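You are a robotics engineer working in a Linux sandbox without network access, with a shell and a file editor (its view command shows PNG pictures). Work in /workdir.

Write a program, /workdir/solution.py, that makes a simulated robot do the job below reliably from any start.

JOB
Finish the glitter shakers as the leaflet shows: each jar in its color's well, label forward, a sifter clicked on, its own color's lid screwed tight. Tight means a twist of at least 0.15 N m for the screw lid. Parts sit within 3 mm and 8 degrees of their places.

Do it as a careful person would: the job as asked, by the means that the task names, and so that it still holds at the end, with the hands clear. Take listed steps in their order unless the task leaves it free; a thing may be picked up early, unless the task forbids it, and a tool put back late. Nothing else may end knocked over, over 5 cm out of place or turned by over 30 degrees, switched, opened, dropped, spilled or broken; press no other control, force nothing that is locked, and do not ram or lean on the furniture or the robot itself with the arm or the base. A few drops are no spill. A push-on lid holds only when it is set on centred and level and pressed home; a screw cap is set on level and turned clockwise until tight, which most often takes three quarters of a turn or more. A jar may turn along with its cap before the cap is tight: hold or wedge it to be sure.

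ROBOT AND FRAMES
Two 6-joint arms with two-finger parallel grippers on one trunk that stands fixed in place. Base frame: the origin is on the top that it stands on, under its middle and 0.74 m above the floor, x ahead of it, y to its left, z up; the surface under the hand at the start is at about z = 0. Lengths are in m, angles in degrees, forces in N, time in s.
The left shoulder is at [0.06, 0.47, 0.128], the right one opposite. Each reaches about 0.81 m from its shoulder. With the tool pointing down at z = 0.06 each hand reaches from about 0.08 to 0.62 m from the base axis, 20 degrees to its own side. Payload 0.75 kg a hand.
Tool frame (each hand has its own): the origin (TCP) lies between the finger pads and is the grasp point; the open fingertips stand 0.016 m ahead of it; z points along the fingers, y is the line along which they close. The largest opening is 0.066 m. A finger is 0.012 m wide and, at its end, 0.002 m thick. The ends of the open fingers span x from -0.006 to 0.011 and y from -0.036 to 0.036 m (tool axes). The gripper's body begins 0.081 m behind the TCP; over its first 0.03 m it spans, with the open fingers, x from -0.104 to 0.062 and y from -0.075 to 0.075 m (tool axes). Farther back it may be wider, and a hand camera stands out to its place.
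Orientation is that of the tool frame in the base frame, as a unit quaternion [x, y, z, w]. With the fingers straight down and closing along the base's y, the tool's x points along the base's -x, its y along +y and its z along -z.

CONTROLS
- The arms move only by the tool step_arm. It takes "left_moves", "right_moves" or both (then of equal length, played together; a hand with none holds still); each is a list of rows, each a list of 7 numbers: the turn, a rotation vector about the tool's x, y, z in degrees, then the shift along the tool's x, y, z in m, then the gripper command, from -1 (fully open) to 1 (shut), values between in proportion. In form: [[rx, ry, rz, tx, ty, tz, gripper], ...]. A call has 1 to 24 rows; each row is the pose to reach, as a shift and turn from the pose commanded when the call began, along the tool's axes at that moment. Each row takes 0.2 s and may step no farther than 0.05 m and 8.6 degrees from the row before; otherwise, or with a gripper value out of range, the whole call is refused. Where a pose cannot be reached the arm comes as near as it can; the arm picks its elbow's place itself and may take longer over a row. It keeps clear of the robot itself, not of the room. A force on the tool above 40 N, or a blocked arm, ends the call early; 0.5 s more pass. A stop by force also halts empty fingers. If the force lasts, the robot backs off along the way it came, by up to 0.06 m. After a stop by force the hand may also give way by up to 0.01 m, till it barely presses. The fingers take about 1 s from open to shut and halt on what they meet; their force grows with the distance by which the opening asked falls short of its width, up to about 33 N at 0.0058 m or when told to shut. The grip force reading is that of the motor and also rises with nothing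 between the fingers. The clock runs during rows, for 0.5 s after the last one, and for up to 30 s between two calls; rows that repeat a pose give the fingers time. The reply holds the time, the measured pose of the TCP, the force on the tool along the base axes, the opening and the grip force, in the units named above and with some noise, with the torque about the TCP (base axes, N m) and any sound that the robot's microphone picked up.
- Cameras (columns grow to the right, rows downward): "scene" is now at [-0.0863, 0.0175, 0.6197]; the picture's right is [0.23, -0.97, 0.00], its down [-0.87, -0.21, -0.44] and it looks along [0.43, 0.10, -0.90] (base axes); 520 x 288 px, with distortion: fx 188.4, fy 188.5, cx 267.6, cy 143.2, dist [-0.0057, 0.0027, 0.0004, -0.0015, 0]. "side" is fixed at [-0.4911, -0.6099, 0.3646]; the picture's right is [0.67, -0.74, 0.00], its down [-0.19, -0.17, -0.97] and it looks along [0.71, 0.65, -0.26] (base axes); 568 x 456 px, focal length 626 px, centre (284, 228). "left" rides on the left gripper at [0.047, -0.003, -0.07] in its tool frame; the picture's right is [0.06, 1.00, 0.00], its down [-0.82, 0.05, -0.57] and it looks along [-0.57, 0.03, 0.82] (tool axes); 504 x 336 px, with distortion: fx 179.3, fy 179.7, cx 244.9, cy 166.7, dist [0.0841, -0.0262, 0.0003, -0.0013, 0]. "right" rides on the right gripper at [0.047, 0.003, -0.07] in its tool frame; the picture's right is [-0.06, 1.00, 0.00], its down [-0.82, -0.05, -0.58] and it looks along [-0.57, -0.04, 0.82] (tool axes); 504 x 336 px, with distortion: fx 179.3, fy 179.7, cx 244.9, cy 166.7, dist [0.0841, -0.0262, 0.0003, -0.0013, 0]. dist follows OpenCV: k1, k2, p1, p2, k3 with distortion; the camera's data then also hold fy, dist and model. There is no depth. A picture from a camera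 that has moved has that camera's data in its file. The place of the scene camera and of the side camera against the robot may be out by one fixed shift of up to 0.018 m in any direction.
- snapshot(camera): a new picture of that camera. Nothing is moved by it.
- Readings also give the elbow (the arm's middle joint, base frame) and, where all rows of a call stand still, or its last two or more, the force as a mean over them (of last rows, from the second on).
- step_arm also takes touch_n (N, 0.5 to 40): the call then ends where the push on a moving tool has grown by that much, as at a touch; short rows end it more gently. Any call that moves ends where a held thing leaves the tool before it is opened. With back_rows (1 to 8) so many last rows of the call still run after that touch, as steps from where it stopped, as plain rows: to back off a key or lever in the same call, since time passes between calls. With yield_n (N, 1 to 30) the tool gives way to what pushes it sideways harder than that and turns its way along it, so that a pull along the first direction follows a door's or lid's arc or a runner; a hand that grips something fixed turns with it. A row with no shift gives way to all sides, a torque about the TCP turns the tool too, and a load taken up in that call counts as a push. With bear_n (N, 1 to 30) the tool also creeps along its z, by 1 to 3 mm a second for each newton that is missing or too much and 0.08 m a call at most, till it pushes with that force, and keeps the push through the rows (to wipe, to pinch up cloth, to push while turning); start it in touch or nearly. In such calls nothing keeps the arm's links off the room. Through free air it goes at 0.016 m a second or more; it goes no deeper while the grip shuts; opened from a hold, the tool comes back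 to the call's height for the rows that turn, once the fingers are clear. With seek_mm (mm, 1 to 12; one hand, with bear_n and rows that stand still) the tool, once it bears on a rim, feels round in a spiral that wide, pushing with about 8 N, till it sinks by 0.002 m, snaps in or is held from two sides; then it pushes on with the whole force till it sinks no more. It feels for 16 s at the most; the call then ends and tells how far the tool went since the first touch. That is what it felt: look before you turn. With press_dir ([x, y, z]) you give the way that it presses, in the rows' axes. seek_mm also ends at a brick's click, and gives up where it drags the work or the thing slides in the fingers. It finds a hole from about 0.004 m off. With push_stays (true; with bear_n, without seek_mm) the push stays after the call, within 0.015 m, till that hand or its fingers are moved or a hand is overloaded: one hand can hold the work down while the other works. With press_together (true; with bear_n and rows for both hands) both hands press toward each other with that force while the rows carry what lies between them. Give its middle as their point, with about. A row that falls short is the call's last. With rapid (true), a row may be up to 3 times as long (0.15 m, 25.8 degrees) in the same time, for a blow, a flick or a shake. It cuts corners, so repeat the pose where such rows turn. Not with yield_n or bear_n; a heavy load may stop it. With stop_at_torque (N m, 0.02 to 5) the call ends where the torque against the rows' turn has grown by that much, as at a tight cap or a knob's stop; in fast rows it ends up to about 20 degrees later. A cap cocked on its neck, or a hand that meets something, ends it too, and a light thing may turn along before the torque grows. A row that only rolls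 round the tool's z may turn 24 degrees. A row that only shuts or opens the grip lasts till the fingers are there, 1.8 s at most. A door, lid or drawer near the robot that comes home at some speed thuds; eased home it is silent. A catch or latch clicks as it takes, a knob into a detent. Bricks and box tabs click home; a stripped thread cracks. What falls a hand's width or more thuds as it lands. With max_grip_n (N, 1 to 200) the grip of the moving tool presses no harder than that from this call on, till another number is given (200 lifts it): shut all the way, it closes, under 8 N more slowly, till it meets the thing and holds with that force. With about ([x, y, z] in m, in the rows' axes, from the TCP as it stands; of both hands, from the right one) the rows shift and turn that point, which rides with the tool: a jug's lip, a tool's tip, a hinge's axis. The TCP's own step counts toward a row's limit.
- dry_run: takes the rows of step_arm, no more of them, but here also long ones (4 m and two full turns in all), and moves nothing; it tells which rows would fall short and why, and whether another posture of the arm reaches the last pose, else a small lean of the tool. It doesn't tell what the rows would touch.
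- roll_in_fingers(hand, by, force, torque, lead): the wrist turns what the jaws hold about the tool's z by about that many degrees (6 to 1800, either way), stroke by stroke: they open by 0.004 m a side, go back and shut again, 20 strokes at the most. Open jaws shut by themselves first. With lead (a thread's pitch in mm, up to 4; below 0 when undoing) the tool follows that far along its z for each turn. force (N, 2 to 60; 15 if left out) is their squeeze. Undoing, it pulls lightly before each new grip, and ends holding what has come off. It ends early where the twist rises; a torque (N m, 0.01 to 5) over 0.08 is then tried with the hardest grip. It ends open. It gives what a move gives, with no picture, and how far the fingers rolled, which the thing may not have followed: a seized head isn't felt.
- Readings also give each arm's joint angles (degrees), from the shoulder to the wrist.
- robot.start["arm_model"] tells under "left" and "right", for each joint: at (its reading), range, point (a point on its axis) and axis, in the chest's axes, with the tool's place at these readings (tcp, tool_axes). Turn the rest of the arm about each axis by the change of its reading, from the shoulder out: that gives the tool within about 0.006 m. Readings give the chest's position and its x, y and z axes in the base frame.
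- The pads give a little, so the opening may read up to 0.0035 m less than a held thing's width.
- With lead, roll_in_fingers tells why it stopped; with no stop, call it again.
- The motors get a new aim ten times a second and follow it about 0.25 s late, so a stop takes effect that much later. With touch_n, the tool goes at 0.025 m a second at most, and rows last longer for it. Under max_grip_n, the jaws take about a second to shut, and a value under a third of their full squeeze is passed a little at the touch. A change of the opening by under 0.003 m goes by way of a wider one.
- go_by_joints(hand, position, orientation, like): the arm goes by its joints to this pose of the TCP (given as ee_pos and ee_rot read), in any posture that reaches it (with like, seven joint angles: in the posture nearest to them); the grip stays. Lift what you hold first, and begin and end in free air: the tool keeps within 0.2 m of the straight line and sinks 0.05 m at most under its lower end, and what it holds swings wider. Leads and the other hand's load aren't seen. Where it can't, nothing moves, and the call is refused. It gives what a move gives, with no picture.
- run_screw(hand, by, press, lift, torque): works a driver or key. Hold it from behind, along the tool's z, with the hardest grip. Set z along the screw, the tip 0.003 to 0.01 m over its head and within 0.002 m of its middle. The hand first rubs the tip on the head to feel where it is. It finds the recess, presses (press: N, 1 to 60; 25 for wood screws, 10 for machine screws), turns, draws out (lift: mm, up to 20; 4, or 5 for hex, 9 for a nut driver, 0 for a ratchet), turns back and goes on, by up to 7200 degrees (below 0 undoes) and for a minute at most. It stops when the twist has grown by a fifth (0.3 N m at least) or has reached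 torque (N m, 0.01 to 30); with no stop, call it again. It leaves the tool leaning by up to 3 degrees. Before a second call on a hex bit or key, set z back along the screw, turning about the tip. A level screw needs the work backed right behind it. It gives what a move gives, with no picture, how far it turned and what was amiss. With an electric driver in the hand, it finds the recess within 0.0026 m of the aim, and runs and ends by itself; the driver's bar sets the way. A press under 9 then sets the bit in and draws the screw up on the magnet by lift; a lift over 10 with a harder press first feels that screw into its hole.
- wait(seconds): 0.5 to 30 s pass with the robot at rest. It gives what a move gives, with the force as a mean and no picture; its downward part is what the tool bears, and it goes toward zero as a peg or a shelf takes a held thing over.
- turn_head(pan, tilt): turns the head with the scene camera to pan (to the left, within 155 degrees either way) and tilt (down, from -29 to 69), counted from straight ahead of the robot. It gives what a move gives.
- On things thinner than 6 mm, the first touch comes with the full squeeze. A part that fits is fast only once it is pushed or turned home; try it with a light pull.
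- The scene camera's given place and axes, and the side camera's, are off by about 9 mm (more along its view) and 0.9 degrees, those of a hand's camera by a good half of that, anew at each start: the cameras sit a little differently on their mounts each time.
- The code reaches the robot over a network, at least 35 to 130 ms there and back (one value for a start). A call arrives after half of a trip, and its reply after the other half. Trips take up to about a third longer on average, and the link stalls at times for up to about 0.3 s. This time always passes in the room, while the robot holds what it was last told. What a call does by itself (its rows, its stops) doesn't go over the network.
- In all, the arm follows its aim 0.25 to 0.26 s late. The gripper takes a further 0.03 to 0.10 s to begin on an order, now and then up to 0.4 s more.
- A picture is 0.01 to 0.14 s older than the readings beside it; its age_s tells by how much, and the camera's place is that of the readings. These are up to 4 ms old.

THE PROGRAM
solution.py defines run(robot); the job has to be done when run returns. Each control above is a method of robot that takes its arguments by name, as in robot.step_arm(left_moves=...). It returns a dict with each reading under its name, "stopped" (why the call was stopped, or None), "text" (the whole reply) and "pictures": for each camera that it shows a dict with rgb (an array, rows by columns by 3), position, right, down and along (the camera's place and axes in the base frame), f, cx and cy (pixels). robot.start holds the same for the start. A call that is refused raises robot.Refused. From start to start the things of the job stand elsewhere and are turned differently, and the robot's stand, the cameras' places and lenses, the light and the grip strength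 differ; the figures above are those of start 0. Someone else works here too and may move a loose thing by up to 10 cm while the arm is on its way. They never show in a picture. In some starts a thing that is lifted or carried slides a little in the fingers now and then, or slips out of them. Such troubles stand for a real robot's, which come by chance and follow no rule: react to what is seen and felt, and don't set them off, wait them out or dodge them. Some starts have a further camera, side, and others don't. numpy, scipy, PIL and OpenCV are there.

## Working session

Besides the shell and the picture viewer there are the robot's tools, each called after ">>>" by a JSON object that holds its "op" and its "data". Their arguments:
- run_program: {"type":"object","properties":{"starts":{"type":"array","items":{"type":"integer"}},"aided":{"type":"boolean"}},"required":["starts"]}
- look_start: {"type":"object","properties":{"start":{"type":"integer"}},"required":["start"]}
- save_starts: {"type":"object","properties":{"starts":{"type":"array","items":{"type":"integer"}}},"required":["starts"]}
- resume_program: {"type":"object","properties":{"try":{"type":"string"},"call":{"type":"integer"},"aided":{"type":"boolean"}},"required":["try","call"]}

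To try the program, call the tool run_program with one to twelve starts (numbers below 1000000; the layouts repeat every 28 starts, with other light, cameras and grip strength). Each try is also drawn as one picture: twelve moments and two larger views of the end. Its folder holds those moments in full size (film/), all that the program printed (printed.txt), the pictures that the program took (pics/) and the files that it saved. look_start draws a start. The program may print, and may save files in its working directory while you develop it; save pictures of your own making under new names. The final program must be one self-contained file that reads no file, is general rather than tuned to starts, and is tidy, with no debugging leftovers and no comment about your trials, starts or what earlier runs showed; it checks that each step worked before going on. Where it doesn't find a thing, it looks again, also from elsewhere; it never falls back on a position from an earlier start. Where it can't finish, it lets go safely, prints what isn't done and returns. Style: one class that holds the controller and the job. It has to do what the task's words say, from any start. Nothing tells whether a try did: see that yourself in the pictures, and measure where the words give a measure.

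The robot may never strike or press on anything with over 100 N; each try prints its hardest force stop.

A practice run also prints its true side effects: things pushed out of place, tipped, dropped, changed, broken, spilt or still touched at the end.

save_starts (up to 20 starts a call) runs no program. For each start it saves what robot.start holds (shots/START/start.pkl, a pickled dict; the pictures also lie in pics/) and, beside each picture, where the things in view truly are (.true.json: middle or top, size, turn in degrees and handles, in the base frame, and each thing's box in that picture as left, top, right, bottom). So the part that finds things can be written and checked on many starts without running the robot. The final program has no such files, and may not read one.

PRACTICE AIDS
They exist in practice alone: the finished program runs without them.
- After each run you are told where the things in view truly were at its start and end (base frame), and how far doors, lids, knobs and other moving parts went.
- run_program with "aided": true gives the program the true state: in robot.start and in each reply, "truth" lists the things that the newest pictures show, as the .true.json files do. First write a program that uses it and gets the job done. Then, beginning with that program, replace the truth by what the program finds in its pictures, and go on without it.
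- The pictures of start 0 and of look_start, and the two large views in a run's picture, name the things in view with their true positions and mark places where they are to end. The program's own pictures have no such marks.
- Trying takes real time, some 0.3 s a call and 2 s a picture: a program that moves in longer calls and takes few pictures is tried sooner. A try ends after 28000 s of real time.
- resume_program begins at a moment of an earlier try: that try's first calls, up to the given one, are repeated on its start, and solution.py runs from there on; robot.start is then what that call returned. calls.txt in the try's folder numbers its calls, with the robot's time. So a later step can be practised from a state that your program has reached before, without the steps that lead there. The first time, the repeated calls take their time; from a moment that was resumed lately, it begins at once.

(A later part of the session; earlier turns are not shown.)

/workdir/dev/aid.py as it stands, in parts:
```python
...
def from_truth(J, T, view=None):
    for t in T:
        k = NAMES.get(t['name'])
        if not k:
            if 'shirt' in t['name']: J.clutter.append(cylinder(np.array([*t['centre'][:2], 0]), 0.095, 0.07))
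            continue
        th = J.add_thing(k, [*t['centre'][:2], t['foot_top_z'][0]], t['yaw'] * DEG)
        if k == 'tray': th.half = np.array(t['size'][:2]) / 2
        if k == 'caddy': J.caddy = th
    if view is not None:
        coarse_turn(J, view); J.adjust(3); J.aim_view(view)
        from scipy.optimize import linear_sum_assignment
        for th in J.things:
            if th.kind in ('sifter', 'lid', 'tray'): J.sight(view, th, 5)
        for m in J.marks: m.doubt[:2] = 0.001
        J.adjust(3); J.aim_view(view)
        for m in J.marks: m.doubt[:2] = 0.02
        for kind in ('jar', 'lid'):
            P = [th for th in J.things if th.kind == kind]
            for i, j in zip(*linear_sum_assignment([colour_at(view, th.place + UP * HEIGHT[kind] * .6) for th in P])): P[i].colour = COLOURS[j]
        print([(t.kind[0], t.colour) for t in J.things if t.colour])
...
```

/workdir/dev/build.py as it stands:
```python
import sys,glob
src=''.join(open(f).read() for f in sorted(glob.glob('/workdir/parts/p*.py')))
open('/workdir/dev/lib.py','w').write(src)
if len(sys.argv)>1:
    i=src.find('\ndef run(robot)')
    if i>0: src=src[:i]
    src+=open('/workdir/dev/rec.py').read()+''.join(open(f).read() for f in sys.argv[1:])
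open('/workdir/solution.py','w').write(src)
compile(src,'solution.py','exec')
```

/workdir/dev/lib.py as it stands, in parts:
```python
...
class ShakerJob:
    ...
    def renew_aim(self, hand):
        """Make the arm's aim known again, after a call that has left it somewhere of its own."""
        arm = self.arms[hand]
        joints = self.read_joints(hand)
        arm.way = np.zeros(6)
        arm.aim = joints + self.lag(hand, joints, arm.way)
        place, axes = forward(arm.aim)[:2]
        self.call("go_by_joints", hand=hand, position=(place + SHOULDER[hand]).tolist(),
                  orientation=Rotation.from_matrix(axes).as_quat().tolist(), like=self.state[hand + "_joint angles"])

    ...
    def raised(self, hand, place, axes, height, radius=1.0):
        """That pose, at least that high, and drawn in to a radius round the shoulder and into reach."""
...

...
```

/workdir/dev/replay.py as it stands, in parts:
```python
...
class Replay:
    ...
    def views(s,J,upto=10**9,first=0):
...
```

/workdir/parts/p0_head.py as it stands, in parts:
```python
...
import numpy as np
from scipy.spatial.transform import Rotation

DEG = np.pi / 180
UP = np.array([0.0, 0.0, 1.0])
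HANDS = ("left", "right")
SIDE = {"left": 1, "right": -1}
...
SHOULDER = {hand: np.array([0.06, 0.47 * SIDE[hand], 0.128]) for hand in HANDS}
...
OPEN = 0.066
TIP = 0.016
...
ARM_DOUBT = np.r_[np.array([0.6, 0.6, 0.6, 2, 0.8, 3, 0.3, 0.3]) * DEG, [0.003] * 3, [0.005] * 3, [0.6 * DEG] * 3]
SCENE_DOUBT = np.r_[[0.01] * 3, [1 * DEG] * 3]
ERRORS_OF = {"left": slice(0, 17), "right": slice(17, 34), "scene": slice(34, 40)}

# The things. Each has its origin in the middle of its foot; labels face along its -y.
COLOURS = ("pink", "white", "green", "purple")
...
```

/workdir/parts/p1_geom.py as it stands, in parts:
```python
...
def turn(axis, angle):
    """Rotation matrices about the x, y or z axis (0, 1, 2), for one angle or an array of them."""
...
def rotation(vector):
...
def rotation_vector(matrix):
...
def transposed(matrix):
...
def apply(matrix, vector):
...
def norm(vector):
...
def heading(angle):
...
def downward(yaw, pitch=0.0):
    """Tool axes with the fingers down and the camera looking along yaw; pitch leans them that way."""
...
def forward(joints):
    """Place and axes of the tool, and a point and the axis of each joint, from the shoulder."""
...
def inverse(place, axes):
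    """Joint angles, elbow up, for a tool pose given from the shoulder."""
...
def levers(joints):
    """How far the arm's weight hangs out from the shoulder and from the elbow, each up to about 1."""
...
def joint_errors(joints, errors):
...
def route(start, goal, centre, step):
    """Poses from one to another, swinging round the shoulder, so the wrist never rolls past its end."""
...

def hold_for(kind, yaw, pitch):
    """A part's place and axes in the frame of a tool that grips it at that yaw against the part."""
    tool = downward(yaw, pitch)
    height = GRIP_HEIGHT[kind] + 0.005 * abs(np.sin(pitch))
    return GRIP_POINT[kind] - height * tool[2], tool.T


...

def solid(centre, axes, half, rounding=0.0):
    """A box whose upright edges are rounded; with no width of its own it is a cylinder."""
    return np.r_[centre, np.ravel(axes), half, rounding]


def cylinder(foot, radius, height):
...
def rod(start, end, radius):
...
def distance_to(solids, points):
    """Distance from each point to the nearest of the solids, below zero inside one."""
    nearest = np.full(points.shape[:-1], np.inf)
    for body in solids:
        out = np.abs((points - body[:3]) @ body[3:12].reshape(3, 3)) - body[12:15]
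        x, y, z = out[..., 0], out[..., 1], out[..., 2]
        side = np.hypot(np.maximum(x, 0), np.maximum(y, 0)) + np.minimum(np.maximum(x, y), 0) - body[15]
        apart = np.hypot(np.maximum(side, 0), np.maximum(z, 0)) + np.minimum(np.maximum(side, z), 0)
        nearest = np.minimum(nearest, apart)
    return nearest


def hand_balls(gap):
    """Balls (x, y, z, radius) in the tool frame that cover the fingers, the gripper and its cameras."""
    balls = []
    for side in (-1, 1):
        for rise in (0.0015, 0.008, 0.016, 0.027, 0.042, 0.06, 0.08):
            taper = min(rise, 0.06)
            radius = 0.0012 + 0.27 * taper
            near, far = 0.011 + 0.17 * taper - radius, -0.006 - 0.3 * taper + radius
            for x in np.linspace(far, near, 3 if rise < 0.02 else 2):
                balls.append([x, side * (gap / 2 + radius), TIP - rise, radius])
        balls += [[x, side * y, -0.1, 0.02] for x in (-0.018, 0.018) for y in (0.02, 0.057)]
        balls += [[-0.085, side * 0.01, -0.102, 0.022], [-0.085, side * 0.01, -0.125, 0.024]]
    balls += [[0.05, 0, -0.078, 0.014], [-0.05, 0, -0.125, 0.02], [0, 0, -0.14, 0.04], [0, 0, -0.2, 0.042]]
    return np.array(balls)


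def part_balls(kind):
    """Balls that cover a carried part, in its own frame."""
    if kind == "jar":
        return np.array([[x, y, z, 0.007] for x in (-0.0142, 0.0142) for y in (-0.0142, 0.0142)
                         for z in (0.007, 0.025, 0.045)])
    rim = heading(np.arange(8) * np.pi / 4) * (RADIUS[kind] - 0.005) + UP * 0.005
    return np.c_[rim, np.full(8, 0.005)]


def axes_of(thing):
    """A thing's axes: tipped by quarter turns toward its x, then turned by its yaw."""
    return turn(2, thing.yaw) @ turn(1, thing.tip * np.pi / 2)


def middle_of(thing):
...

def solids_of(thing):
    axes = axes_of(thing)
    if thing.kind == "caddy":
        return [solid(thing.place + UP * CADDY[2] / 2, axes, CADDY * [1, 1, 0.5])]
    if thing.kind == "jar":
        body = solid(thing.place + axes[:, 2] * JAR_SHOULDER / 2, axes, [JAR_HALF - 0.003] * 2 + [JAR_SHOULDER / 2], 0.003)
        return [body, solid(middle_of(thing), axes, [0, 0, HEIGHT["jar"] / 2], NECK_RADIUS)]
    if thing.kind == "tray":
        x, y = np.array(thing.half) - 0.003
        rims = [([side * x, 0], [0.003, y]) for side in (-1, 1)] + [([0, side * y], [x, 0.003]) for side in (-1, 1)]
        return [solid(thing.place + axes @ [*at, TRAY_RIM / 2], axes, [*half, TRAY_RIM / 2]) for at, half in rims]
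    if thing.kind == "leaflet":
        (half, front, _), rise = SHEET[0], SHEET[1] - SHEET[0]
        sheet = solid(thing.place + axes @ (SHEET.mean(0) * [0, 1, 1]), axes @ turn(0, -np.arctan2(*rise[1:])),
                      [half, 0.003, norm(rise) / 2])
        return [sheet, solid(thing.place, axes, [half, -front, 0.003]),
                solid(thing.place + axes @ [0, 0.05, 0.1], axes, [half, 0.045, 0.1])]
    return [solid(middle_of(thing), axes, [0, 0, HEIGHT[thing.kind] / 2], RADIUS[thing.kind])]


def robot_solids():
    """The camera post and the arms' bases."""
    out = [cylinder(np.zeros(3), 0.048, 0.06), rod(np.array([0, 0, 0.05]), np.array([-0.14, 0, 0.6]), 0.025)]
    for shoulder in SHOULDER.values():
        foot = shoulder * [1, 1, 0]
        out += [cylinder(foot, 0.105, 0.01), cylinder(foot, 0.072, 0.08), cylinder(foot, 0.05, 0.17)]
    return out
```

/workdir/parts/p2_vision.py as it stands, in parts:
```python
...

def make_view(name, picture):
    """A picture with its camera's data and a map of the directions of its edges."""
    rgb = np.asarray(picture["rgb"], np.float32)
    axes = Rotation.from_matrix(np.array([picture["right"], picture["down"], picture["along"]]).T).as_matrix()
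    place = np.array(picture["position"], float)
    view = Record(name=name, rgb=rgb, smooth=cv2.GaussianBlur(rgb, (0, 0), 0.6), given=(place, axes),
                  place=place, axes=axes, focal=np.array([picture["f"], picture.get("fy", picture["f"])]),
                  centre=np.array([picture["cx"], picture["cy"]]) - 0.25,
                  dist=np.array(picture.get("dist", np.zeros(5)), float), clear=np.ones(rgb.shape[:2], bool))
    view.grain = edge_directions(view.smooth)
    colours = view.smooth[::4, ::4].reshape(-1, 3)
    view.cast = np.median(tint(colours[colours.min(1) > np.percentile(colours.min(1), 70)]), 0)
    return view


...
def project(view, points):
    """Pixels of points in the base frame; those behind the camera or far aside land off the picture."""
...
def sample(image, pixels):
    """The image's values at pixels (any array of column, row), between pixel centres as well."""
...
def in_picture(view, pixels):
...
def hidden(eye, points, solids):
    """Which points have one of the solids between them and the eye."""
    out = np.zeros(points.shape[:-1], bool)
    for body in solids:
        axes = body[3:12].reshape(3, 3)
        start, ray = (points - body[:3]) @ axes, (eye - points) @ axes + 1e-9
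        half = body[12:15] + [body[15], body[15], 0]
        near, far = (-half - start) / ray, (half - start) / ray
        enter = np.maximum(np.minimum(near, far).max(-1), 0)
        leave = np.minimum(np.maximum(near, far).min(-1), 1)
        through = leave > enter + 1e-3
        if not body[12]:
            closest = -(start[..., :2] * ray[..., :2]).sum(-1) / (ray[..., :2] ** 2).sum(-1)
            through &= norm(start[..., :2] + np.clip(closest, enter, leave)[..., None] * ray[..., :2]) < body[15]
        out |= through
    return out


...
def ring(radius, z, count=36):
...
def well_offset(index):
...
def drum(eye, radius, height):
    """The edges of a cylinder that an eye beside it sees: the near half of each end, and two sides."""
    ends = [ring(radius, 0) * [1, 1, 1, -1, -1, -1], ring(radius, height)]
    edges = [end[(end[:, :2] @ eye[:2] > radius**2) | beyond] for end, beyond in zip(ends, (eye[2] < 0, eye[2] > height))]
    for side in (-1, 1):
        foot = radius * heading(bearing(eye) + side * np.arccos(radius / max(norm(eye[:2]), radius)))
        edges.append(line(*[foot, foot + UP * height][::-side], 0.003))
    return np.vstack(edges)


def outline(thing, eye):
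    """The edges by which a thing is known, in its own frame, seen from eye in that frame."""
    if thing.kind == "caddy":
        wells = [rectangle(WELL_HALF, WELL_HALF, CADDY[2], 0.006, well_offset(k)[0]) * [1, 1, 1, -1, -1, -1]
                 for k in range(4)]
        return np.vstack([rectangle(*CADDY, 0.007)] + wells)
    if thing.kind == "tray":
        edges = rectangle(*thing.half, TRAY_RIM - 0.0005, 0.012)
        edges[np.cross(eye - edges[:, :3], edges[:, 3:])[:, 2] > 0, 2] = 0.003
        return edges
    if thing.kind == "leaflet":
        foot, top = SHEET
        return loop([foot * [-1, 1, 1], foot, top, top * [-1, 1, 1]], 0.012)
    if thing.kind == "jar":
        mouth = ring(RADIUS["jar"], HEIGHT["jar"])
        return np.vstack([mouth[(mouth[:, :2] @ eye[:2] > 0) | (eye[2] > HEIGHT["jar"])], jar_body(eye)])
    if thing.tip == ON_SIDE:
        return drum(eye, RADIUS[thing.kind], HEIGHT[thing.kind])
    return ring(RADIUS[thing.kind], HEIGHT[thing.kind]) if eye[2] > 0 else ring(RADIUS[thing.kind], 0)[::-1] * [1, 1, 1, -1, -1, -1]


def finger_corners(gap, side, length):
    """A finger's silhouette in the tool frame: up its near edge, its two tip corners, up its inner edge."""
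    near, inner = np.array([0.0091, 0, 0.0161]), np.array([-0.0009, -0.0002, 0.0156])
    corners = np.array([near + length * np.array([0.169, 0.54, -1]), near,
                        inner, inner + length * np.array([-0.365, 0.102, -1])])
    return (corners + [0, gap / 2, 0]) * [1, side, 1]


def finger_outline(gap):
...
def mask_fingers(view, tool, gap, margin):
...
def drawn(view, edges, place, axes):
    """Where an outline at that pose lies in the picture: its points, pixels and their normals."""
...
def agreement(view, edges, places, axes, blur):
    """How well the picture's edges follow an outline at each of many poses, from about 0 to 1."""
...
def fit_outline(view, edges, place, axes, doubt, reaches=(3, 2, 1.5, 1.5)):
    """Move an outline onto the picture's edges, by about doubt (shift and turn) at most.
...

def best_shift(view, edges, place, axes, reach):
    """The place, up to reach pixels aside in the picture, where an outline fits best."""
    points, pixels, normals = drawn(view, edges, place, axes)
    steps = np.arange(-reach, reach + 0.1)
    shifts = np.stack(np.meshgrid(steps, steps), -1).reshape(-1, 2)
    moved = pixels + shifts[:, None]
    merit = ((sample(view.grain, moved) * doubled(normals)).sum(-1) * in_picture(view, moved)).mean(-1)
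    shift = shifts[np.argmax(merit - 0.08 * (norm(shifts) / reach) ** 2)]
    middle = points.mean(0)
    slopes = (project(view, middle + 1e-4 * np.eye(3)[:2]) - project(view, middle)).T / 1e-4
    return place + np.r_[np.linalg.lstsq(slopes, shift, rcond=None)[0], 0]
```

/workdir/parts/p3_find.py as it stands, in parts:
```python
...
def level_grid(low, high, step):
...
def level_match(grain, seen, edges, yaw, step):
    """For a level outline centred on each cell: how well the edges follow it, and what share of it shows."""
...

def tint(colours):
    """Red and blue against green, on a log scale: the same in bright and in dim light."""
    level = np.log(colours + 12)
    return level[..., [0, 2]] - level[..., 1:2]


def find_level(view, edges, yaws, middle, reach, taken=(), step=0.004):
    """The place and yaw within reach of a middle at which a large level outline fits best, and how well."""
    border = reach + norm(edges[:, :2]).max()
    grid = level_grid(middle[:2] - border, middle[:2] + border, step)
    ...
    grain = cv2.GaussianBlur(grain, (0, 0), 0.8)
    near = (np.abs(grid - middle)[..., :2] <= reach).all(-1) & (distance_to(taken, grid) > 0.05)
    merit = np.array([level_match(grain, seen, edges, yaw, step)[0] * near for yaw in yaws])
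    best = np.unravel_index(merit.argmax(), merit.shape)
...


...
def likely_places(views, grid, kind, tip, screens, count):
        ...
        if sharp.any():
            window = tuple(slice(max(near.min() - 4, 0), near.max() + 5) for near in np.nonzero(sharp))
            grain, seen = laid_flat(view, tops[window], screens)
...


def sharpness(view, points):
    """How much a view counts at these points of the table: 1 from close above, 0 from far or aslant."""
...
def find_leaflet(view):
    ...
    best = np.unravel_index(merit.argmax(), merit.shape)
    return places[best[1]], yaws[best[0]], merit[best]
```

View /workdir/tmp/a.png

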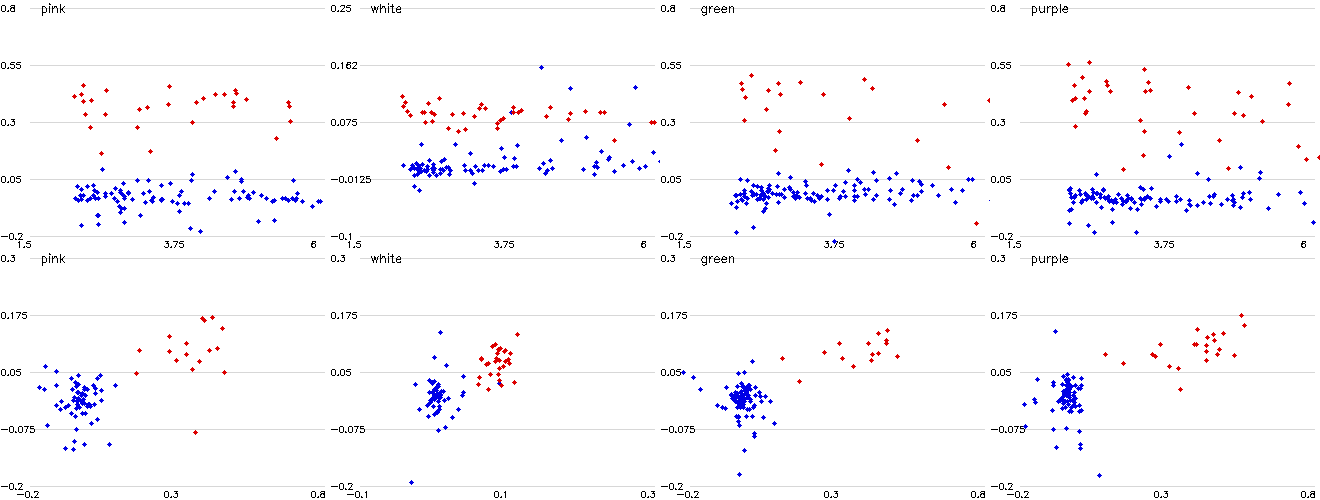

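```bash
cd /workdir
rm parts/p4s_survey.py && python3 - <<'E'
p='/workdir/parts/p0_head.py'; s=open(p).read()
a=s.index('# The things.')
s=s[:a]+'''# The things. Each has its origin in the middle of its foot; labels face along its -y. The wells
# follow the caddy's x in the leaflet's order of colours.
COLOURS = ("pink", "white", "green", "purple")
KINDS = ("jar", "sifter", "lid")
UPRIGHT, ON_SIDE, UPSIDE_DOWN = 0, 1, 2
CADDY = np.array([0.15, 0.042, 0.038])
WELL_HALF = 0.0219
WELL_PITCH = 0.072
WELL_FLOOR = 0.01
JAR_HALF = 0.0202
JAR_SHOULDER = 0.070
NECK_RADIUS = 0.019
HEIGHT = {"jar": 0.087, "sifter": 0.0098, "lid": 0.021}
RADIUS = {"jar": 0.0155, "sifter": 0.0179, "lid": 0.0215}
SEAT_HEIGHT = {"sifter": 0.079, "lid": 0.071}
SHEET = np.array([[0.21, -0.094, 0.003], [0.21, 0.05, 0.265]])
TRAYS = ((0.1, 0.145), (0.1, 0.1))
TRAY_FLOOR = 0.004
TRAY_RIM = 0.01
TIGHT = 0.15

# How they look: tints against the table's, a label's tint against its jar's, and the least merit
# with which an outline has to fit.
TINT = {"pink": [0.47, 0.17], "white": [0.1, 0.02], "green": [-0.35, -0.13], "purple": [0.3, 0.45]}
LABEL_TINT = {"pink": [-0.3, -0.22], "white": [0.045, -0.078], "green": [0.4, 0.0], "purple": [-0.08, -0.4]}
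LEAST_MERIT = {"jar": 0.35, "sifter": 0.54, "lid": 0.54}

# How each kind of part is held: its width, what the fingers read on it, the point of the tool that
# lies on its axis, that point's height over its foot (and a higher one, to clear a rim), and how far
# over its grip the hand takes a look.
WIDTH = {"jar": 2 * JAR_HALF, "sifter": 2 * RADIUS["sifter"], "lid": 2 * RADIUS["lid"]}
GRIPPED = {"jar": 0.0403, "sifter": 0.0345, "lid": 0.0411}
GRIP_POINT = {"jar": [0.002, 0, 0.004], "sifter": [0.004, 0, TIP], "lid": [0.001, 0, TIP]}
GRIP_HEIGHTS = {"jar": [0.054], "sifter": [0.0025, 0.007], "lid": [0.005, 0.011]}
HOVER = {"jar": 0.06, "sifter": 0.035, "lid": 0.04}

# Views of the table for each hand: degrees inward round its shoulder, radius, degrees of wrist turn.
PARKED = (-70, 0.3, 0)
SWEEP = ((-18, 0.34, 90), (3, 0.34, 90), (25, 0.34, 90), (50, 0.34, 90), (72, 0.34, 90), (76, 0.38, 0),
         (80, 0.35, -90), (55, 0.36, -90), (50, 0.43, 0), (30, 0.36, -90), (22, 0.43, 0), (5, 0.36, -90))
TABLE = np.array([[-0.1, -0.64], [0.74, 0.66]])


'''
s=s.replace('from scipy.spatial.transform','from scipy.optimize import linear_sum_assignment\nfrom scipy.spatial.transform')
open(p,'w').write(s)

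p='/workdir/parts/p1_geom.py'; s=open(p).read()
a=s.index('def hold_for('); b=s.index('def solid(')
s=s[:a]+'''def station(hand, inward, radius, wrist, height):
    """A pose over the table, fingers down, given in degrees round that hand's shoulder."""
    toward = -SIDE[hand] * inward * DEG
    return SHOULDER[hand] * [1, 1, 0] + heading(toward) * radius + UP * height, downward(toward - SIDE[hand] * wrist * DEG)


def upright(yaw, tip=UPRIGHT):
    """A thing's axes: tipped by quarter turns toward its x, then turned by its yaw."""
    return turn(2, yaw) @ turn(1, tip * np.pi / 2)


def hold_for(kind, tool, height):
    """A part's place and axes in the frame of a tool with these axes that grips it at that height."""
    return GRIP_POINT[kind] - height * tool[2], tool.T


def tool_for(hold, place, axes):
    """The pose of the tool when the part that it so holds has that place and those axes."""
    tool = axes @ transposed(hold[1])
    return place - apply(tool, hold[0]), tool


'''+s[b:]
s=s.replace('''    """A thing's axes: tipped by quarter turns toward its x, then turned by its yaw."""
    return turn(2, thing.yaw) @ turn(1, thing.tip * np.pi / 2)''','''    return upright(thing.yaw, thing.tip)''')
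s=s.replace('near, far = 0.011 + 0.17 * taper - radius, -0.006 - 0.3 * taper + radius','near, far = 0.0102 + 0.17 * taper - radius, -0.0025 - 0.35 * taper + radius')
s=s.replace('''        x, y = np.array(thing.half) - 0.003
        rims = [([side * x, 0], [0.003, y]) for side in (-1, 1)] + [([0, side * y], [x, 0.003]) for side in (-1, 1)]''','''        x, y = np.array(thing.half) - 0.002
        rims = [([side * x, 0], [0.002, y]) for side in (-1, 1)] + [([0, side * y], [x, 0.002]) for side in (-1, 1)]''')
s=s.replace('''def robot_solids():''','''def footprint(thing):
    return solid(thing.place, axes_of(thing), [*thing.half, 0.05])


def robot_solids():''')
s=s.replace('''    nearest = np.full(points.shape[:-1], np.inf)
    for body in solids:''','''    nearest = np.full(points.shape[:-1], np.inf)
    for body in solids:''')
s=s.replace('''def hand_balls(gap):''','''def near(solids, points, reach):
    """Those of the solids that may come within reach of any of the points."""
    low, high = points.reshape(-1, 3).min(0), points.reshape(-1, 3).max(0)
    return [body for body in solids if norm(np.clip(body[:3], low, high) - body[:3]) < norm(body[12:15]) + body[15] + reach]


def hand_balls(gap):''')
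open(p,'w').write(s)

p='/workdir/parts/p2_vision.py'; s=open(p).read()
a=s.index('def best_shift(')
s=s[:a]+'''def best_place(view, edges, place, axes, reach):
    """The place, up to reach aside on the same level, at which an outline fits best."""
    step = max(norm(place - view.place) / view.focal[0], reach / 14)
    steps = step * np.arange(-np.ceil(reach / step), np.ceil(reach / step) + 1)
    shifts = np.stack(np.meshgrid(steps, steps, [0]), -1).reshape(-1, 3)
    merit = agreement(view, edges, place + shifts, axes, 0.7)
    return place + shifts[np.argmax(merit - 0.06 * (norm(shifts) / steps[-1]) ** 2)]


def tint(colours):
    """Red and blue against green, on a log scale: the same in bright and in dim light."""
    level = np.log(colours + 12)
    return level[..., [0, 2]] - level[..., 1:2]


'''
s=s.replace('''    return ring(RADIUS[thing.kind], HEIGHT[thing.kind]) if eye[2] > 0 else ring(RADIUS[thing.kind], 0)[::-1] * [1, 1, 1, -1, -1, -1]''','''    if thing.tip == UPSIDE_DOWN:
        return ring(RADIUS[thing.kind], 0) * REVERSED
    return ring(RADIUS[thing.kind], HEIGHT[thing.kind])''').replace('[1, 1, 1, -1, -1, -1]','REVERSED')
s=s.replace('''def make_view(''','''REVERSED = np.array([1, 1, 1, -1, -1, -1])


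def make_view(''',1)
s=s.replace('''    for body in solids:
        axes = body[3:12].reshape(3, 3)
        start, ray''','''    for body in near(solids, np.vstack([points.reshape(-1, 3), eye]), 0):
        axes = body[3:12].reshape(3, 3)
        start, ray''')
s=s.replace('''        near, far = (-half - start) / ray, (half - start) / ray
        enter = np.maximum(np.minimum(near, far).max(-1), 0)
        leave = np.minimum(np.maximum(near, far).min(-1), 1)''','''        low, high = (-half - start) / ray, (half - start) / ray
        enter = np.maximum(np.minimum(low, high).max(-1), 0)
        leave = np.minimum(np.maximum(low, high).min(-1), 1)''')
s=s.replace('''    near, inner = np.array([0.0091, 0, 0.0161]), np.array([-0.0009, -0.0002, 0.0156])
    corners = np.array([near + length * np.array([0.169, 0.54, -1]), near,''','''    outer, inner = np.array([0.0091, 0, 0.0161]), np.array([-0.0009, -0.0002, 0.0156])
    corners = np.array([outer + length * np.array([0.169, 0.54, -1]), outer,''').replace("up its near edge","up its outer edge")
open(p,'w').write(s)
p='/workdir/parts/p1_geom.py'; s=open(p).read()
s=s.replace('near, far = 0.0102','front, back = 0.0102').replace('np.linspace(far, near, 3','np.linspace(back, front, 3')
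open(p,'w').write(s)
p='/workdir/parts/p3_find.py'; s=open(p).read()
a=s.index('def tint('); b=s.index('def find_level(')
s=s[:a]+s[b:]
s=s.replace('''    near = (np.abs(grid - middle)[..., :2] <= reach).all(-1) & (distance_to(taken, grid) > 0.05)
    merit = np.array([level_match(grain, seen, edges, yaw, step)[0] * near for yaw in yaws])''','''    allowed = (np.abs(grid - middle)[..., :2] <= reach).all(-1) & (distance_to(taken, grid) > 0.03)
    merit = np.array([level_match(grain, seen, edges, yaw, step)[0] * allowed for yaw in yaws])''')
s=s.replace('slice(max(near.min() - 4, 0), near.max() + 5) for near in np.nonzero(sharp)','slice(max(cells.min() - 4, 0), cells.max() + 5) for cells in np.nonzero(sharp)')
s=s.replace('return places[best[1]], yaws[best[0]], merit[best]','return places[best[1]], yaws[best[0]]')
s+='''def find_heaps(view, known):
    """Cylinders that cover the large coloured things, such as cloth, which are none of the known ones."""
    step = 0.005
    grid = level_grid(*TABLE, step) + UP * 0.025
    pixels = project(view, grid)
    coloured = norm(tint(sample(view.smooth, pixels)) - view.cast) > 0.25
    coloured &= in_picture(view, pixels) & ~hidden(view.place, grid, known) & (grid[..., 0] > 0)
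    depth = step * cv2.distanceTransform(cv2.medianBlur(coloured.astype(np.uint8), 5), cv2.DIST_L2, 5)
    count, blobs = cv2.connectedComponents((depth > 0.015).astype(np.uint8))
    depth *= np.isin(blobs, [k for k in range(1, count) if depth[blobs == k].max() > 0.045])
    heaps = []
    while len(heaps) < 12 and depth.max() > 0:
        best = np.unravel_index(depth.argmax(), depth.shape)
        heaps.append(cylinder(grid[best] * [1, 1, 0], depth[best] + 0.01, min(0.025 + depth[best], 0.075)))
        depth[norm(grid - grid[best]) < depth[best]] = 0
    return heaps


'''
open(p,'w').write(s)
E
cat > parts/p4_core.py <<'E'
# ---------------------------------------------------------------------------------------------


class Trouble(Exception):
    """A step didn't work out."""


class ShakerJob:
    """The controller of the two arms and the job that they do."""

    def __init__(self, robot):
        self.robot = robot
        self.state = robot.start
        self.sounds = ""
        self.errors = np.zeros(40)
        self.marks, self.sightings, self.things, self.heaps = [], [], [], []
        self.caddy = None
        self.last_seen = None
        self.working = None
        self.arms = {}
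        for hand in HANDS:
            place, axes = self.read_pose(hand)
            camera = make_view(hand, robot.start["pictures"][hand])
            self.arms[hand] = Record(
                mount=(axes.T @ (camera.place - place), axes.T @ camera.axes), aim=None, way=np.zeros(6),
                trim=np.zeros((2, 6)), grip=-1.0, load=None, hold=None, fingers_known=False)

    # -- What the robot reads, and what that means in truth ------------------------------------

    def call(self, control, **arguments):
        try:
            reply = getattr(self.robot, control)(**arguments)
        except self.robot.Refused as refusal:
            raise Trouble(f"{control} was refused: {refusal}") from refusal
        if "left_ee_pos" in reply:
            self.state = reply
            self.sounds += "".join(row for row in reply["text"].splitlines() if row.startswith("heard"))
        return reply

    def read_pose(self, hand):
        return np.array(self.state[hand + "_ee_pos"]), Rotation.from_quat(self.state[hand + "_ee_rot"]).as_matrix()

    def read_joints(self, hand):
        place, axes = self.read_pose(hand)
        return inverse(place - SHOULDER[hand], axes)

    def gap(self, hand):
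        return self.state[hand + "_finger_gap"]

    def true_arm(self, hand, joints):
        """As forward, but in the base frame and with the arm's errors allowed for."""
        errors = self.errors[ERRORS_OF[hand]]
        place, axes, points, lines = forward(joints + joint_errors(joints, errors))
        base = SHOULDER[hand] + errors[8:11]
        return place + base, axes, points + base, lines

    def pose(self, hand):
        return self.true_arm(hand, self.read_joints(hand))[:2]

    def load_pose(self, hand):
        (place, axes), hold = self.pose(hand), self.arms[hand].hold
        return place + axes @ hold[0], axes @ hold[1]

    def joints_for(self, hand, place, axes):
        """What the joints read when the tool truly has that pose."""
        errors = self.errors[ERRORS_OF[hand]]
        joints = inverse(place - SHOULDER[hand] - errors[8:11], axes)
        return joints - joint_errors(joints, errors)

    def camera_on(self, hand, place, axes):
        errors, mount = self.errors[ERRORS_OF[hand]], self.arms[hand].mount
        return place + apply(axes, mount[0] + errors[11:14]), axes @ rotation(errors[14:17]) @ mount[1]

    def camera_of(self, name, reading):
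        """A camera's true pose, and how it shifts and turns with each of its errors."""
        if name == "scene":
            errors = self.errors[ERRORS_OF[name]]
            place, axes = reading
            return place + axes @ errors[:3], axes @ rotation(errors[3:]), np.kron(np.eye(2), axes)
        tool_place, tool, points, lines = self.true_arm(name, reading)
        place, axes = self.camera_on(name, tool_place, tool)
        joints = np.vstack([np.cross(lines, place - points).T, lines.T])
        return place, axes, np.c_[joints, joints[:, 1:3] * levers(reading), np.eye(6)[:, :3], np.kron(np.eye(2), tool)]

    # -- The model of the table ----------------------------------------------------------------

    def add_thing(self, kind, place, yaw, tip=UPRIGHT, colour=None, half=None):
        thing = Record(kind=kind, colour=colour, half=half, seat=None, home=False, label=np.zeros(4), spoilt=[])
        self.things.append(thing)
        self.set_place(thing, place, yaw, tip)
        return thing

    def set_place(self, thing, place, yaw, tip=UPRIGHT, doubt=0.02):
        """A thing rests somewhere anew: earlier sightings of it go on serving the calibration only."""
        thing.place, thing.yaw, thing.tip = np.array(place, float), yaw, tip
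        thing.mark = len(self.marks)
        doubts = [doubt, doubt, 0.002, 0.2] if thing.kind in KINDS else [doubt, doubt, 0.0002, 10 * doubt]
        self.marks.append(Record(guess=np.r_[place, yaw], value=np.r_[place, yaw], tip=tip, doubt=np.array(doubts)))

    def loosen(self, thing, doubt):
        """A thing may have shifted by about that much."""
        self.set_place(thing, thing.place, thing.yaw, thing.tip, doubt)

    def forget(self, part):
        self.last_seen = part.place
        self.things = [thing for thing in self.things if thing is not part]

    def of_kind(self, *kinds):
        return [thing for thing in self.things if thing.kind in kinds]

    def resting_things(self, but=()):
        left_out = [*but, *(arm.load for arm in self.arms.values())]
        return [thing for thing in self.things if not any(thing is other for other in left_out)]

    def obstacles(self, but=()):
        return [body for thing in self.resting_things(but) for body in solids_of(thing)] + self.heaps + robot_solids()

    def floor_under(self, spot):
        """The point of the table, a tray or the caddy's top under a spot."""
        spot = spot * [1, 1, 0]
        under = [thing.kind for thing in self.of_kind("tray", "caddy") if distance_to([footprint(thing)], spot) < 0]
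        return spot + UP * (CADDY[2] if "caddy" in under else TRAY_FLOOR if under else 0)

    def seated(self, kind, index):
        return next((thing for thing in self.of_kind(kind) if thing.seat == index), None)

    def seat_of(self, kind, index):
        """Where a part's foot is when it is home in or over that well."""
        if kind == "jar":
            return self.caddy.place + axes_of(self.caddy) @ well_offset(index) + UP * WELL_FLOOR
        return self.seated("jar", index).place * [1, 1, 0] + UP * (WELL_FLOOR + SEAT_HEIGHT[kind])

    # -- Sightings and calibration -------------------------------------------------------------

    def picture(self, name):
        view = make_view(name, self.call("snapshot", camera=name)["pictures"][name])
        view.reading = view.place, view.axes
        if name in HANDS:
            mount = self.arms[name].mount
            tool = view.axes @ mount[1].T
            view.reading = inverse(view.place - tool @ mount[0] - SHOULDER[name], tool)
            view.gap = self.gap(name)
        view.screens = [body for hand in HANDS for body in self.arm_solids(hand, hand != name)]
        self.aim_views([view])
        return view

    def aim_views(self, views):
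        """Give views their cameras' poses as they are now known."""
        for view in views:
            view.place, view.axes, _ = self.camera_of(view.name, view.reading)
            if view.name in HANDS:
                view.tool = self.true_arm(view.name, view.reading)[:2]
                mask_fingers(view, view.tool, view.gap, 3 if self.arms[view.name].fingers_known else 14)

    def arm_solids(self, hand, whole):
        """What a hand carries, and the whole arm too if asked."""
        place, axes, points, _ = self.true_arm(hand, self.read_joints(hand))
        bodies = [rod(points[1], points[2], 0.045), rod(points[2], points[4], 0.04),
                  solid(place + axes @ [-0.02, 0, -0.16], axes, [0.085, 0.075, 0.08]),
                  solid(place + axes @ [0, 0, -0.032], axes, [0.022, 0.068, 0.05])] if whole else []
        load = self.arms[hand].load
        return bodies + (part_solids(load.kind, *self.load_pose(hand), 0.001) if load else [])

    def screens(self, view, but=()):
        """What may hide a thing in that view."""
        return self.obstacles([*but, *self.of_kind("tray")]) + view.screens

    def visible_outline(self, view, thing, but=()):
        """The part of a thing's outline that this view should show, and what share of it that is."""
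        axes = axes_of(thing)
        edges = outline(thing, (view.place - thing.place) @ axes)
        points, pixels, _ = drawn(view, edges, thing.place, axes)
        seen = in_picture(view, pixels)
        if seen.any():
            seen &= ~hidden(view.place, points + UP * 0.0005, self.screens(view, [thing, *but]))
        return edges[seen], seen.mean()

    def fit(self, view, thing, reach):
        """A thing's outline fitted within reach of where it is expected, if enough of it is in view."""
        edges, share = self.visible_outline(view, thing)
        if share < (0.4 if thing.kind in KINDS else 0.12) or len(edges) < 14:
            return None
        axes = axes_of(thing)
        tilt = (0.2 if thing.kind in KINDS else 1) * DEG
        return fit_outline(view, edges, best_place(view, edges, thing.place, axes, reach), axes,
                           [0.005, 0.005, 0.003, tilt, tilt, 6 * DEG])

    def sight(self, view, thing, reach=0.004):
        fit = self.fit(view, thing, reach)
        if fit and fit.share > 0.6:
            self.keep_sighting(view, thing.mark, fit)

    def sight_all(self, views, things, reach=0.004):
        for view in views:
            for thing in things:
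                if view.name == "scene" or sharpness(view, thing.place + UP * 0.02):
                    self.sight(view, thing, reach)
        self.adjust()
        self.aim_views(views)

    def keep_sighting(self, view, mark, fit):
        """Store a fit in its camera's frame, as rows of a least squares problem."""
        values, vectors = np.linalg.eigh(fit.weights + 1e-6 * np.eye(6))
        root = np.sqrt(np.maximum(values, 1e-6))
        rows, aims = (vectors * root).T, vectors.T @ fit.pull / root
        slack = np.r_[[0.0002 + 0.002 * norm(fit.place - view.place)] * 3, [0.15 * DEG] * 3]
        soften = np.linalg.inv(np.linalg.cholesky(np.eye(6) + (rows * slack**2) @ rows.T))
        self.sightings.append(Record(
            name=view.name, reading=view.reading, mark=mark, place=(fit.place - view.place) @ view.axes,
            axes=view.axes.T @ fit.axes, rows=soften @ rows @ np.kron(np.eye(2), view.axes), aims=soften @ aims))

    def adjust(self, rounds=2):
        """Find the robot's errors and the things' places that agree best with all sightings."""
        doubt = np.concatenate([ARM_DOUBT, ARM_DOUBT, SCENE_DOUBT] + [mark.doubt for mark in self.marks])
        for _ in range(rounds):
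            off = np.concatenate([self.errors] + [mark.value - mark.guess for mark in self.marks])
            matrix, pull = np.diag(1 / doubt**2), -off / doubt**2
            cameras = {}
            for seen in self.sightings:
                if id(seen.reading) not in cameras:
                    cameras[id(seen.reading)] = self.camera_of(seen.name, seen.reading)
                columns, slopes, miss = self.sighting_terms(seen, *cameras[id(seen.reading)])
                weight = 1 / (1 + miss @ miss / 25)
                matrix[np.ix_(columns, columns)] += weight * slopes.T @ slopes
                pull[columns] -= weight * slopes.T @ miss
            step = np.linalg.solve(matrix, pull)
            self.errors += step[:40]
            for mark, change in zip(self.marks, step[40:].reshape(-1, 4)):
                mark.value += change
        for thing in self.things:
            value = self.marks[thing.mark].value
            thing.place, thing.yaw = value[:3].copy(), value[3]

    def sighting_terms(self, seen, eye, camera, effects):
        """The unknowns that a sighting bears on, its slopes against them and its present misfit."""
        columns = np.arange(40)[ERRORS_OF[seen.name]]
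        if seen.mark is None:
            place, axes = self.true_arm(seen.name, seen.reading)[:2]
            columns, effects, own = columns[11:], effects[:, 11:], np.zeros((6, 0))
        else:
            mark = self.marks[seen.mark]
            place, axes = mark.value[:3], upright(mark.value[3], mark.tip)
            columns, own = np.r_[columns, 40 + 4 * seen.mark + np.arange(4)], np.eye(6)[:, [0, 1, 2, 5]]
        slopes = np.c_[-np.vstack([effects[:3] + np.cross(effects[3:].T, place - eye).T, effects[3:]]), own]
        twist = cv2.Rodrigues(camera.T @ axes @ seen.axes.T)[0][:, 0]
        miss = seen.rows @ np.r_[(place - eye) @ camera - seen.place, twist] - seen.aims
        return columns, seen.rows @ np.kron(np.eye(2), camera.T) @ slopes, miss

    def sight_fingers(self, hand, views):
        """Tie a hand's camera to its fingertips: they stay dark while the background changes."""
        view = Record(**vars(views[-1]))
        view.smooth = np.max([other.smooth for other in views], axis=0)
        view.smooth = np.minimum(view.smooth, np.percentile(view.smooth[:100], 10))
        view.clear = np.ones_like(view.clear)
        edges = finger_outline(view.gap)
        fit = fit_outline(view, edges, *view.tool, [0.005] * 3 + [0.7 * DEG] * 3, (16, 12, 8, 5, 3, 2, 1.5, 1.5))
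        if fit.share > 0.8:
            self.keep_sighting(view, None, fit)
            self.arms[hand].fingers_known = True

    # -- Driving the arms ----------------------------------------------------------------------

    def lag(self, hand, joints, way):
        """How far a joint's aim has to lead it when it last moved that way: sag and friction."""
        shoulder, elbow = levers(joints)
        sag = np.array([0, -0.05 - 1.25 * shoulder, -0.45 * elbow, 0, 0, 0])
        friction = np.array([0.16, 0.28 + 0.65 * shoulder, 0.36, 0.12, 0.15, 0.15])
        back, forth = self.arms[hand].trim
        return (sag + friction * way) * DEG + back * (1 - way) / 2 + forth * (1 + way) / 2

    def lead(self, hand, joints, aim, wanted):
        """Where the joints will be and what to aim them at, on the way to the wanted angles."""
        arm = self.arms[hand]
        turns_back = (wanted - joints) * arm.way < 0
        moves = np.abs(wanted - joints) > np.where(turns_back, [0.05, 0.12, 0.08, 0.12, 0.12, 0.4], 0.04) * DEG
        arm.way = np.where(moves, np.sign(wanted - joints), arm.way)
        return np.where(moves, wanted, joints), np.where(moves, wanted + self.lag(hand, wanted, arm.way), aim)

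    def command(self, hand, aim, control, **arguments):
        """A call that leaves an arm with that aim, unless it is stopped; the load has to stay in hand."""
        arm = self.arms[hand]
        reply = self.call(control, **arguments)
        arm.aim = None if reply["stopped"] or "out of reach" in reply["text"] else aim
        if arm.load and self.gap(hand) < GRIPPED[arm.load.kind] / 2:
            raise Trouble(f"the {arm.load.kind} slipped out of the fingers")
        if reply["stopped"] and "stop_at_torque" not in arguments:
            raise Trouble(f"the {hand} arm was stopped: {reply['stopped']}")
        return reply

    def send(self, hand, aim):
        place, axes = forward(aim)[:2]
        self.command(hand, aim, "go_by_joints", hand_name=hand, position=(place + SHOULDER[hand]).tolist(),
                     orientation=Rotation.from_matrix(axes).as_quat().tolist(), like=self.state[hand + "_joint angles"])

    def relax(self, hand):
        """Aim an arm at where it is, so that it neither presses nor creeps."""
        joints = self.read_joints(hand)
        self.arms[hand].way = np.zeros(6)
        self.send(hand, joints + self.lag(hand, joints, 0))

    def reach(self, hand, place, axes, free=True):
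        """A short, exact move. In free air, the joints' lag is learnt from it."""
        arm = self.arms[hand]
        if arm.aim is None:
            self.relax(hand)
        start = self.read_joints(hand)
        wanted, aim = self.lead(hand, start, arm.aim, self.joints_for(hand, place, axes))
        self.send(hand, aim)
        miss = wanted - self.read_joints(hand)
        if free and np.abs(miss).max() < 1.2 * DEG:
            arm.trim += 0.7 * miss * (wanted != start) * (arm.way == np.array([[-1], [1]]))
            arm.trim = np.clip(arm.trim, -0.6 * DEG, 0.6 * DEG)

    def settle(self, hand, place, axes, point=np.zeros(3), within=0.0006):
        """Nudge the tool until a point that rides with it is that close to its goal; height counts for less."""
        for _ in range(5):
            here, frame = self.pose(hand)
            if norm((place + axes @ point - here - frame @ point) * [1, 1, 0.4]) < within:
                break
            self.reach(hand, place, axes)

    def drive(self, hand, places, axes):
        """Take the tool through these poses, about one a row."""
        arm = self.arms[hand]
        if arm.aim is None:
            self.relax(hand)
        joints, aims = self.read_joints(hand), [arm.aim]
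        for wanted in self.joints_for(hand, places, axes):
            joints, goal = self.lead(hand, joints, aims[-1], wanted)
            (here, frame), (there, turned) = forward(aims[-1])[:2], forward(goal)[:2]
            parts = int(max(norm(there - here) / 0.047, norm(rotation_vector(frame.T @ turned)) / (8.1 * DEG))) + 1
            aims += list(np.linspace(aims[-1], goal, parts + 1)[1:])
        for batch in np.array_split(aims[1:], -(-len(aims) // 24)):
            if arm.aim is None:
                raise Trouble(f"the {hand} arm fell short on its way")
            (start, frame), (ends, frames) = forward(arm.aim)[:2], forward(batch)[:2]
            rows = np.c_[rotation_vector(frame.T @ frames) / DEG, (ends - start) @ frame, np.full(len(batch), arm.grip)]
            self.command(hand, batch[-1], "step_arm", **{hand + "_moves": rows.tolist()})

    def glide(self, hand, place, axes, step=0.035):
        self.drive(hand, *route(self.pose(hand), (place, axes), SHOULDER[hand], step))

    def rise(self, hand, height):
        """Lift the hand straight up, as far as it reaches."""
        place, axes = self.pose(hand)
        self.glide(hand, *self.raised(hand, place, axes, place[2] + height), 0.015)

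    def set_gap(self, hand, gap):
        arm = self.arms[hand]
        arm.grip = float(np.clip(1 - 2 * gap / OPEN, -1, 1))
        self.command(hand, arm.aim, "step_arm", **{hand + "_moves": [[0.0] * 6 + [arm.grip]]})

E
python3 - <<'E'
p='/workdir/parts/p4_core.py'; s=open(p).read()
s=s.replace('def command(self, hand, aim, control, **arguments):','def command(self, hand, aim, control, /, **arguments):').replace('hand_name=hand','hand=hand')
open(p,'w').write(s)
p='/workdir/parts/p1_geom.py'; s=open(p).read()
a=s.index('def solids_of(thing):'); b=s.index('    if thing.kind == "tray":')
s=s[:a]+'''def part_solids(kind, place, axes, margin=0.0):
    middle, half = place + axes[:, 2] * HEIGHT[kind] / 2, [0, 0, HEIGHT[kind] / 2]
    if kind != "jar":
        return [solid(middle, axes, half, RADIUS[kind] + margin)]
    body = [JAR_HALF - 0.003, JAR_HALF - 0.003, JAR_SHOULDER / 2]
    return [solid(place + axes[:, 2] * body[2], axes, body, 0.003 + margin), solid(middle, axes, half, NECK_RADIUS + margin)]


def solids_of(thing):
    axes = axes_of(thing)
    if thing.kind == "caddy":
        return [solid(thing.place + UP * CADDY[2] / 2, axes, CADDY * [1, 1, 0.5])]
'''+s[b:]
s=s.replace('    return [solid(middle_of(thing), axes, [0, 0, HEIGHT[thing.kind] / 2], RADIUS[thing.kind])]','    return part_solids(thing.kind, thing.place, axes)')
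s=s.replace('for z in (0.007, 0.025, 0.045)])','for z in (0.007, 0.025, 0.045, 0.063)] + [[0, 0, 0.072, 0.017]])')
s=s.replace('''    rim = heading(np.arange(8) * np.pi / 4) * (RADIUS[kind] - 0.005) + UP * 0.005
    return np.c_[rim, np.full(8, 0.005)]''','''    rim = heading(np.arange(8) * np.pi / 4) * (RADIUS[kind] - 0.005)
    return np.array([[x, y, z, 0.005] for x, y, _ in rim for z in (0.005, HEIGHT[kind] - 0.005)])''')
open(p,'w').write(s)
p='/workdir/parts/p2_vision.py'; s=open(p).read()
s=s.replace('''rgb=rgb, smooth=cv2.GaussianBlur(rgb, (0, 0), 0.6), given=(place, axes),
                  place=place, axes=axes, focal''','''smooth=cv2.GaussianBlur(rgb, (0, 0), 0.6), place=place, axes=axes,
                  focal''')
open(p,'w').write(s)
E
```

```text
(no output)
```

```bash
cd /workdir && wc -l parts/*.py && python3 dev/build.py && echo built
cat parts/p3_find.py | sed -n 1,200p | grep -n "^def " 
```

```text
   76 parts/p0_head.py
  244 parts/p1_geom.py
  254 parts/p2_vision.py
  112 parts/p3_find.py
  352 parts/p4_core.py
  171 parts/p5_plan.py
 1209 total
built
5:def level_grid(low, high, step):
10:def laid_flat(view, points, screens=()):
20:def level_match(grain, seen, edges, yaw, step):
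32:def find_level(view, edges, yaws, middle, reach, taken=(), step=0.004):
44:def plan_of(kind, tip):
54:def likely_places(views, grid, kind, tip, screens, count):
78:def sharpness(view, points):
85:def find_leaflet(view):
95:def find_heaps(view, known):
```

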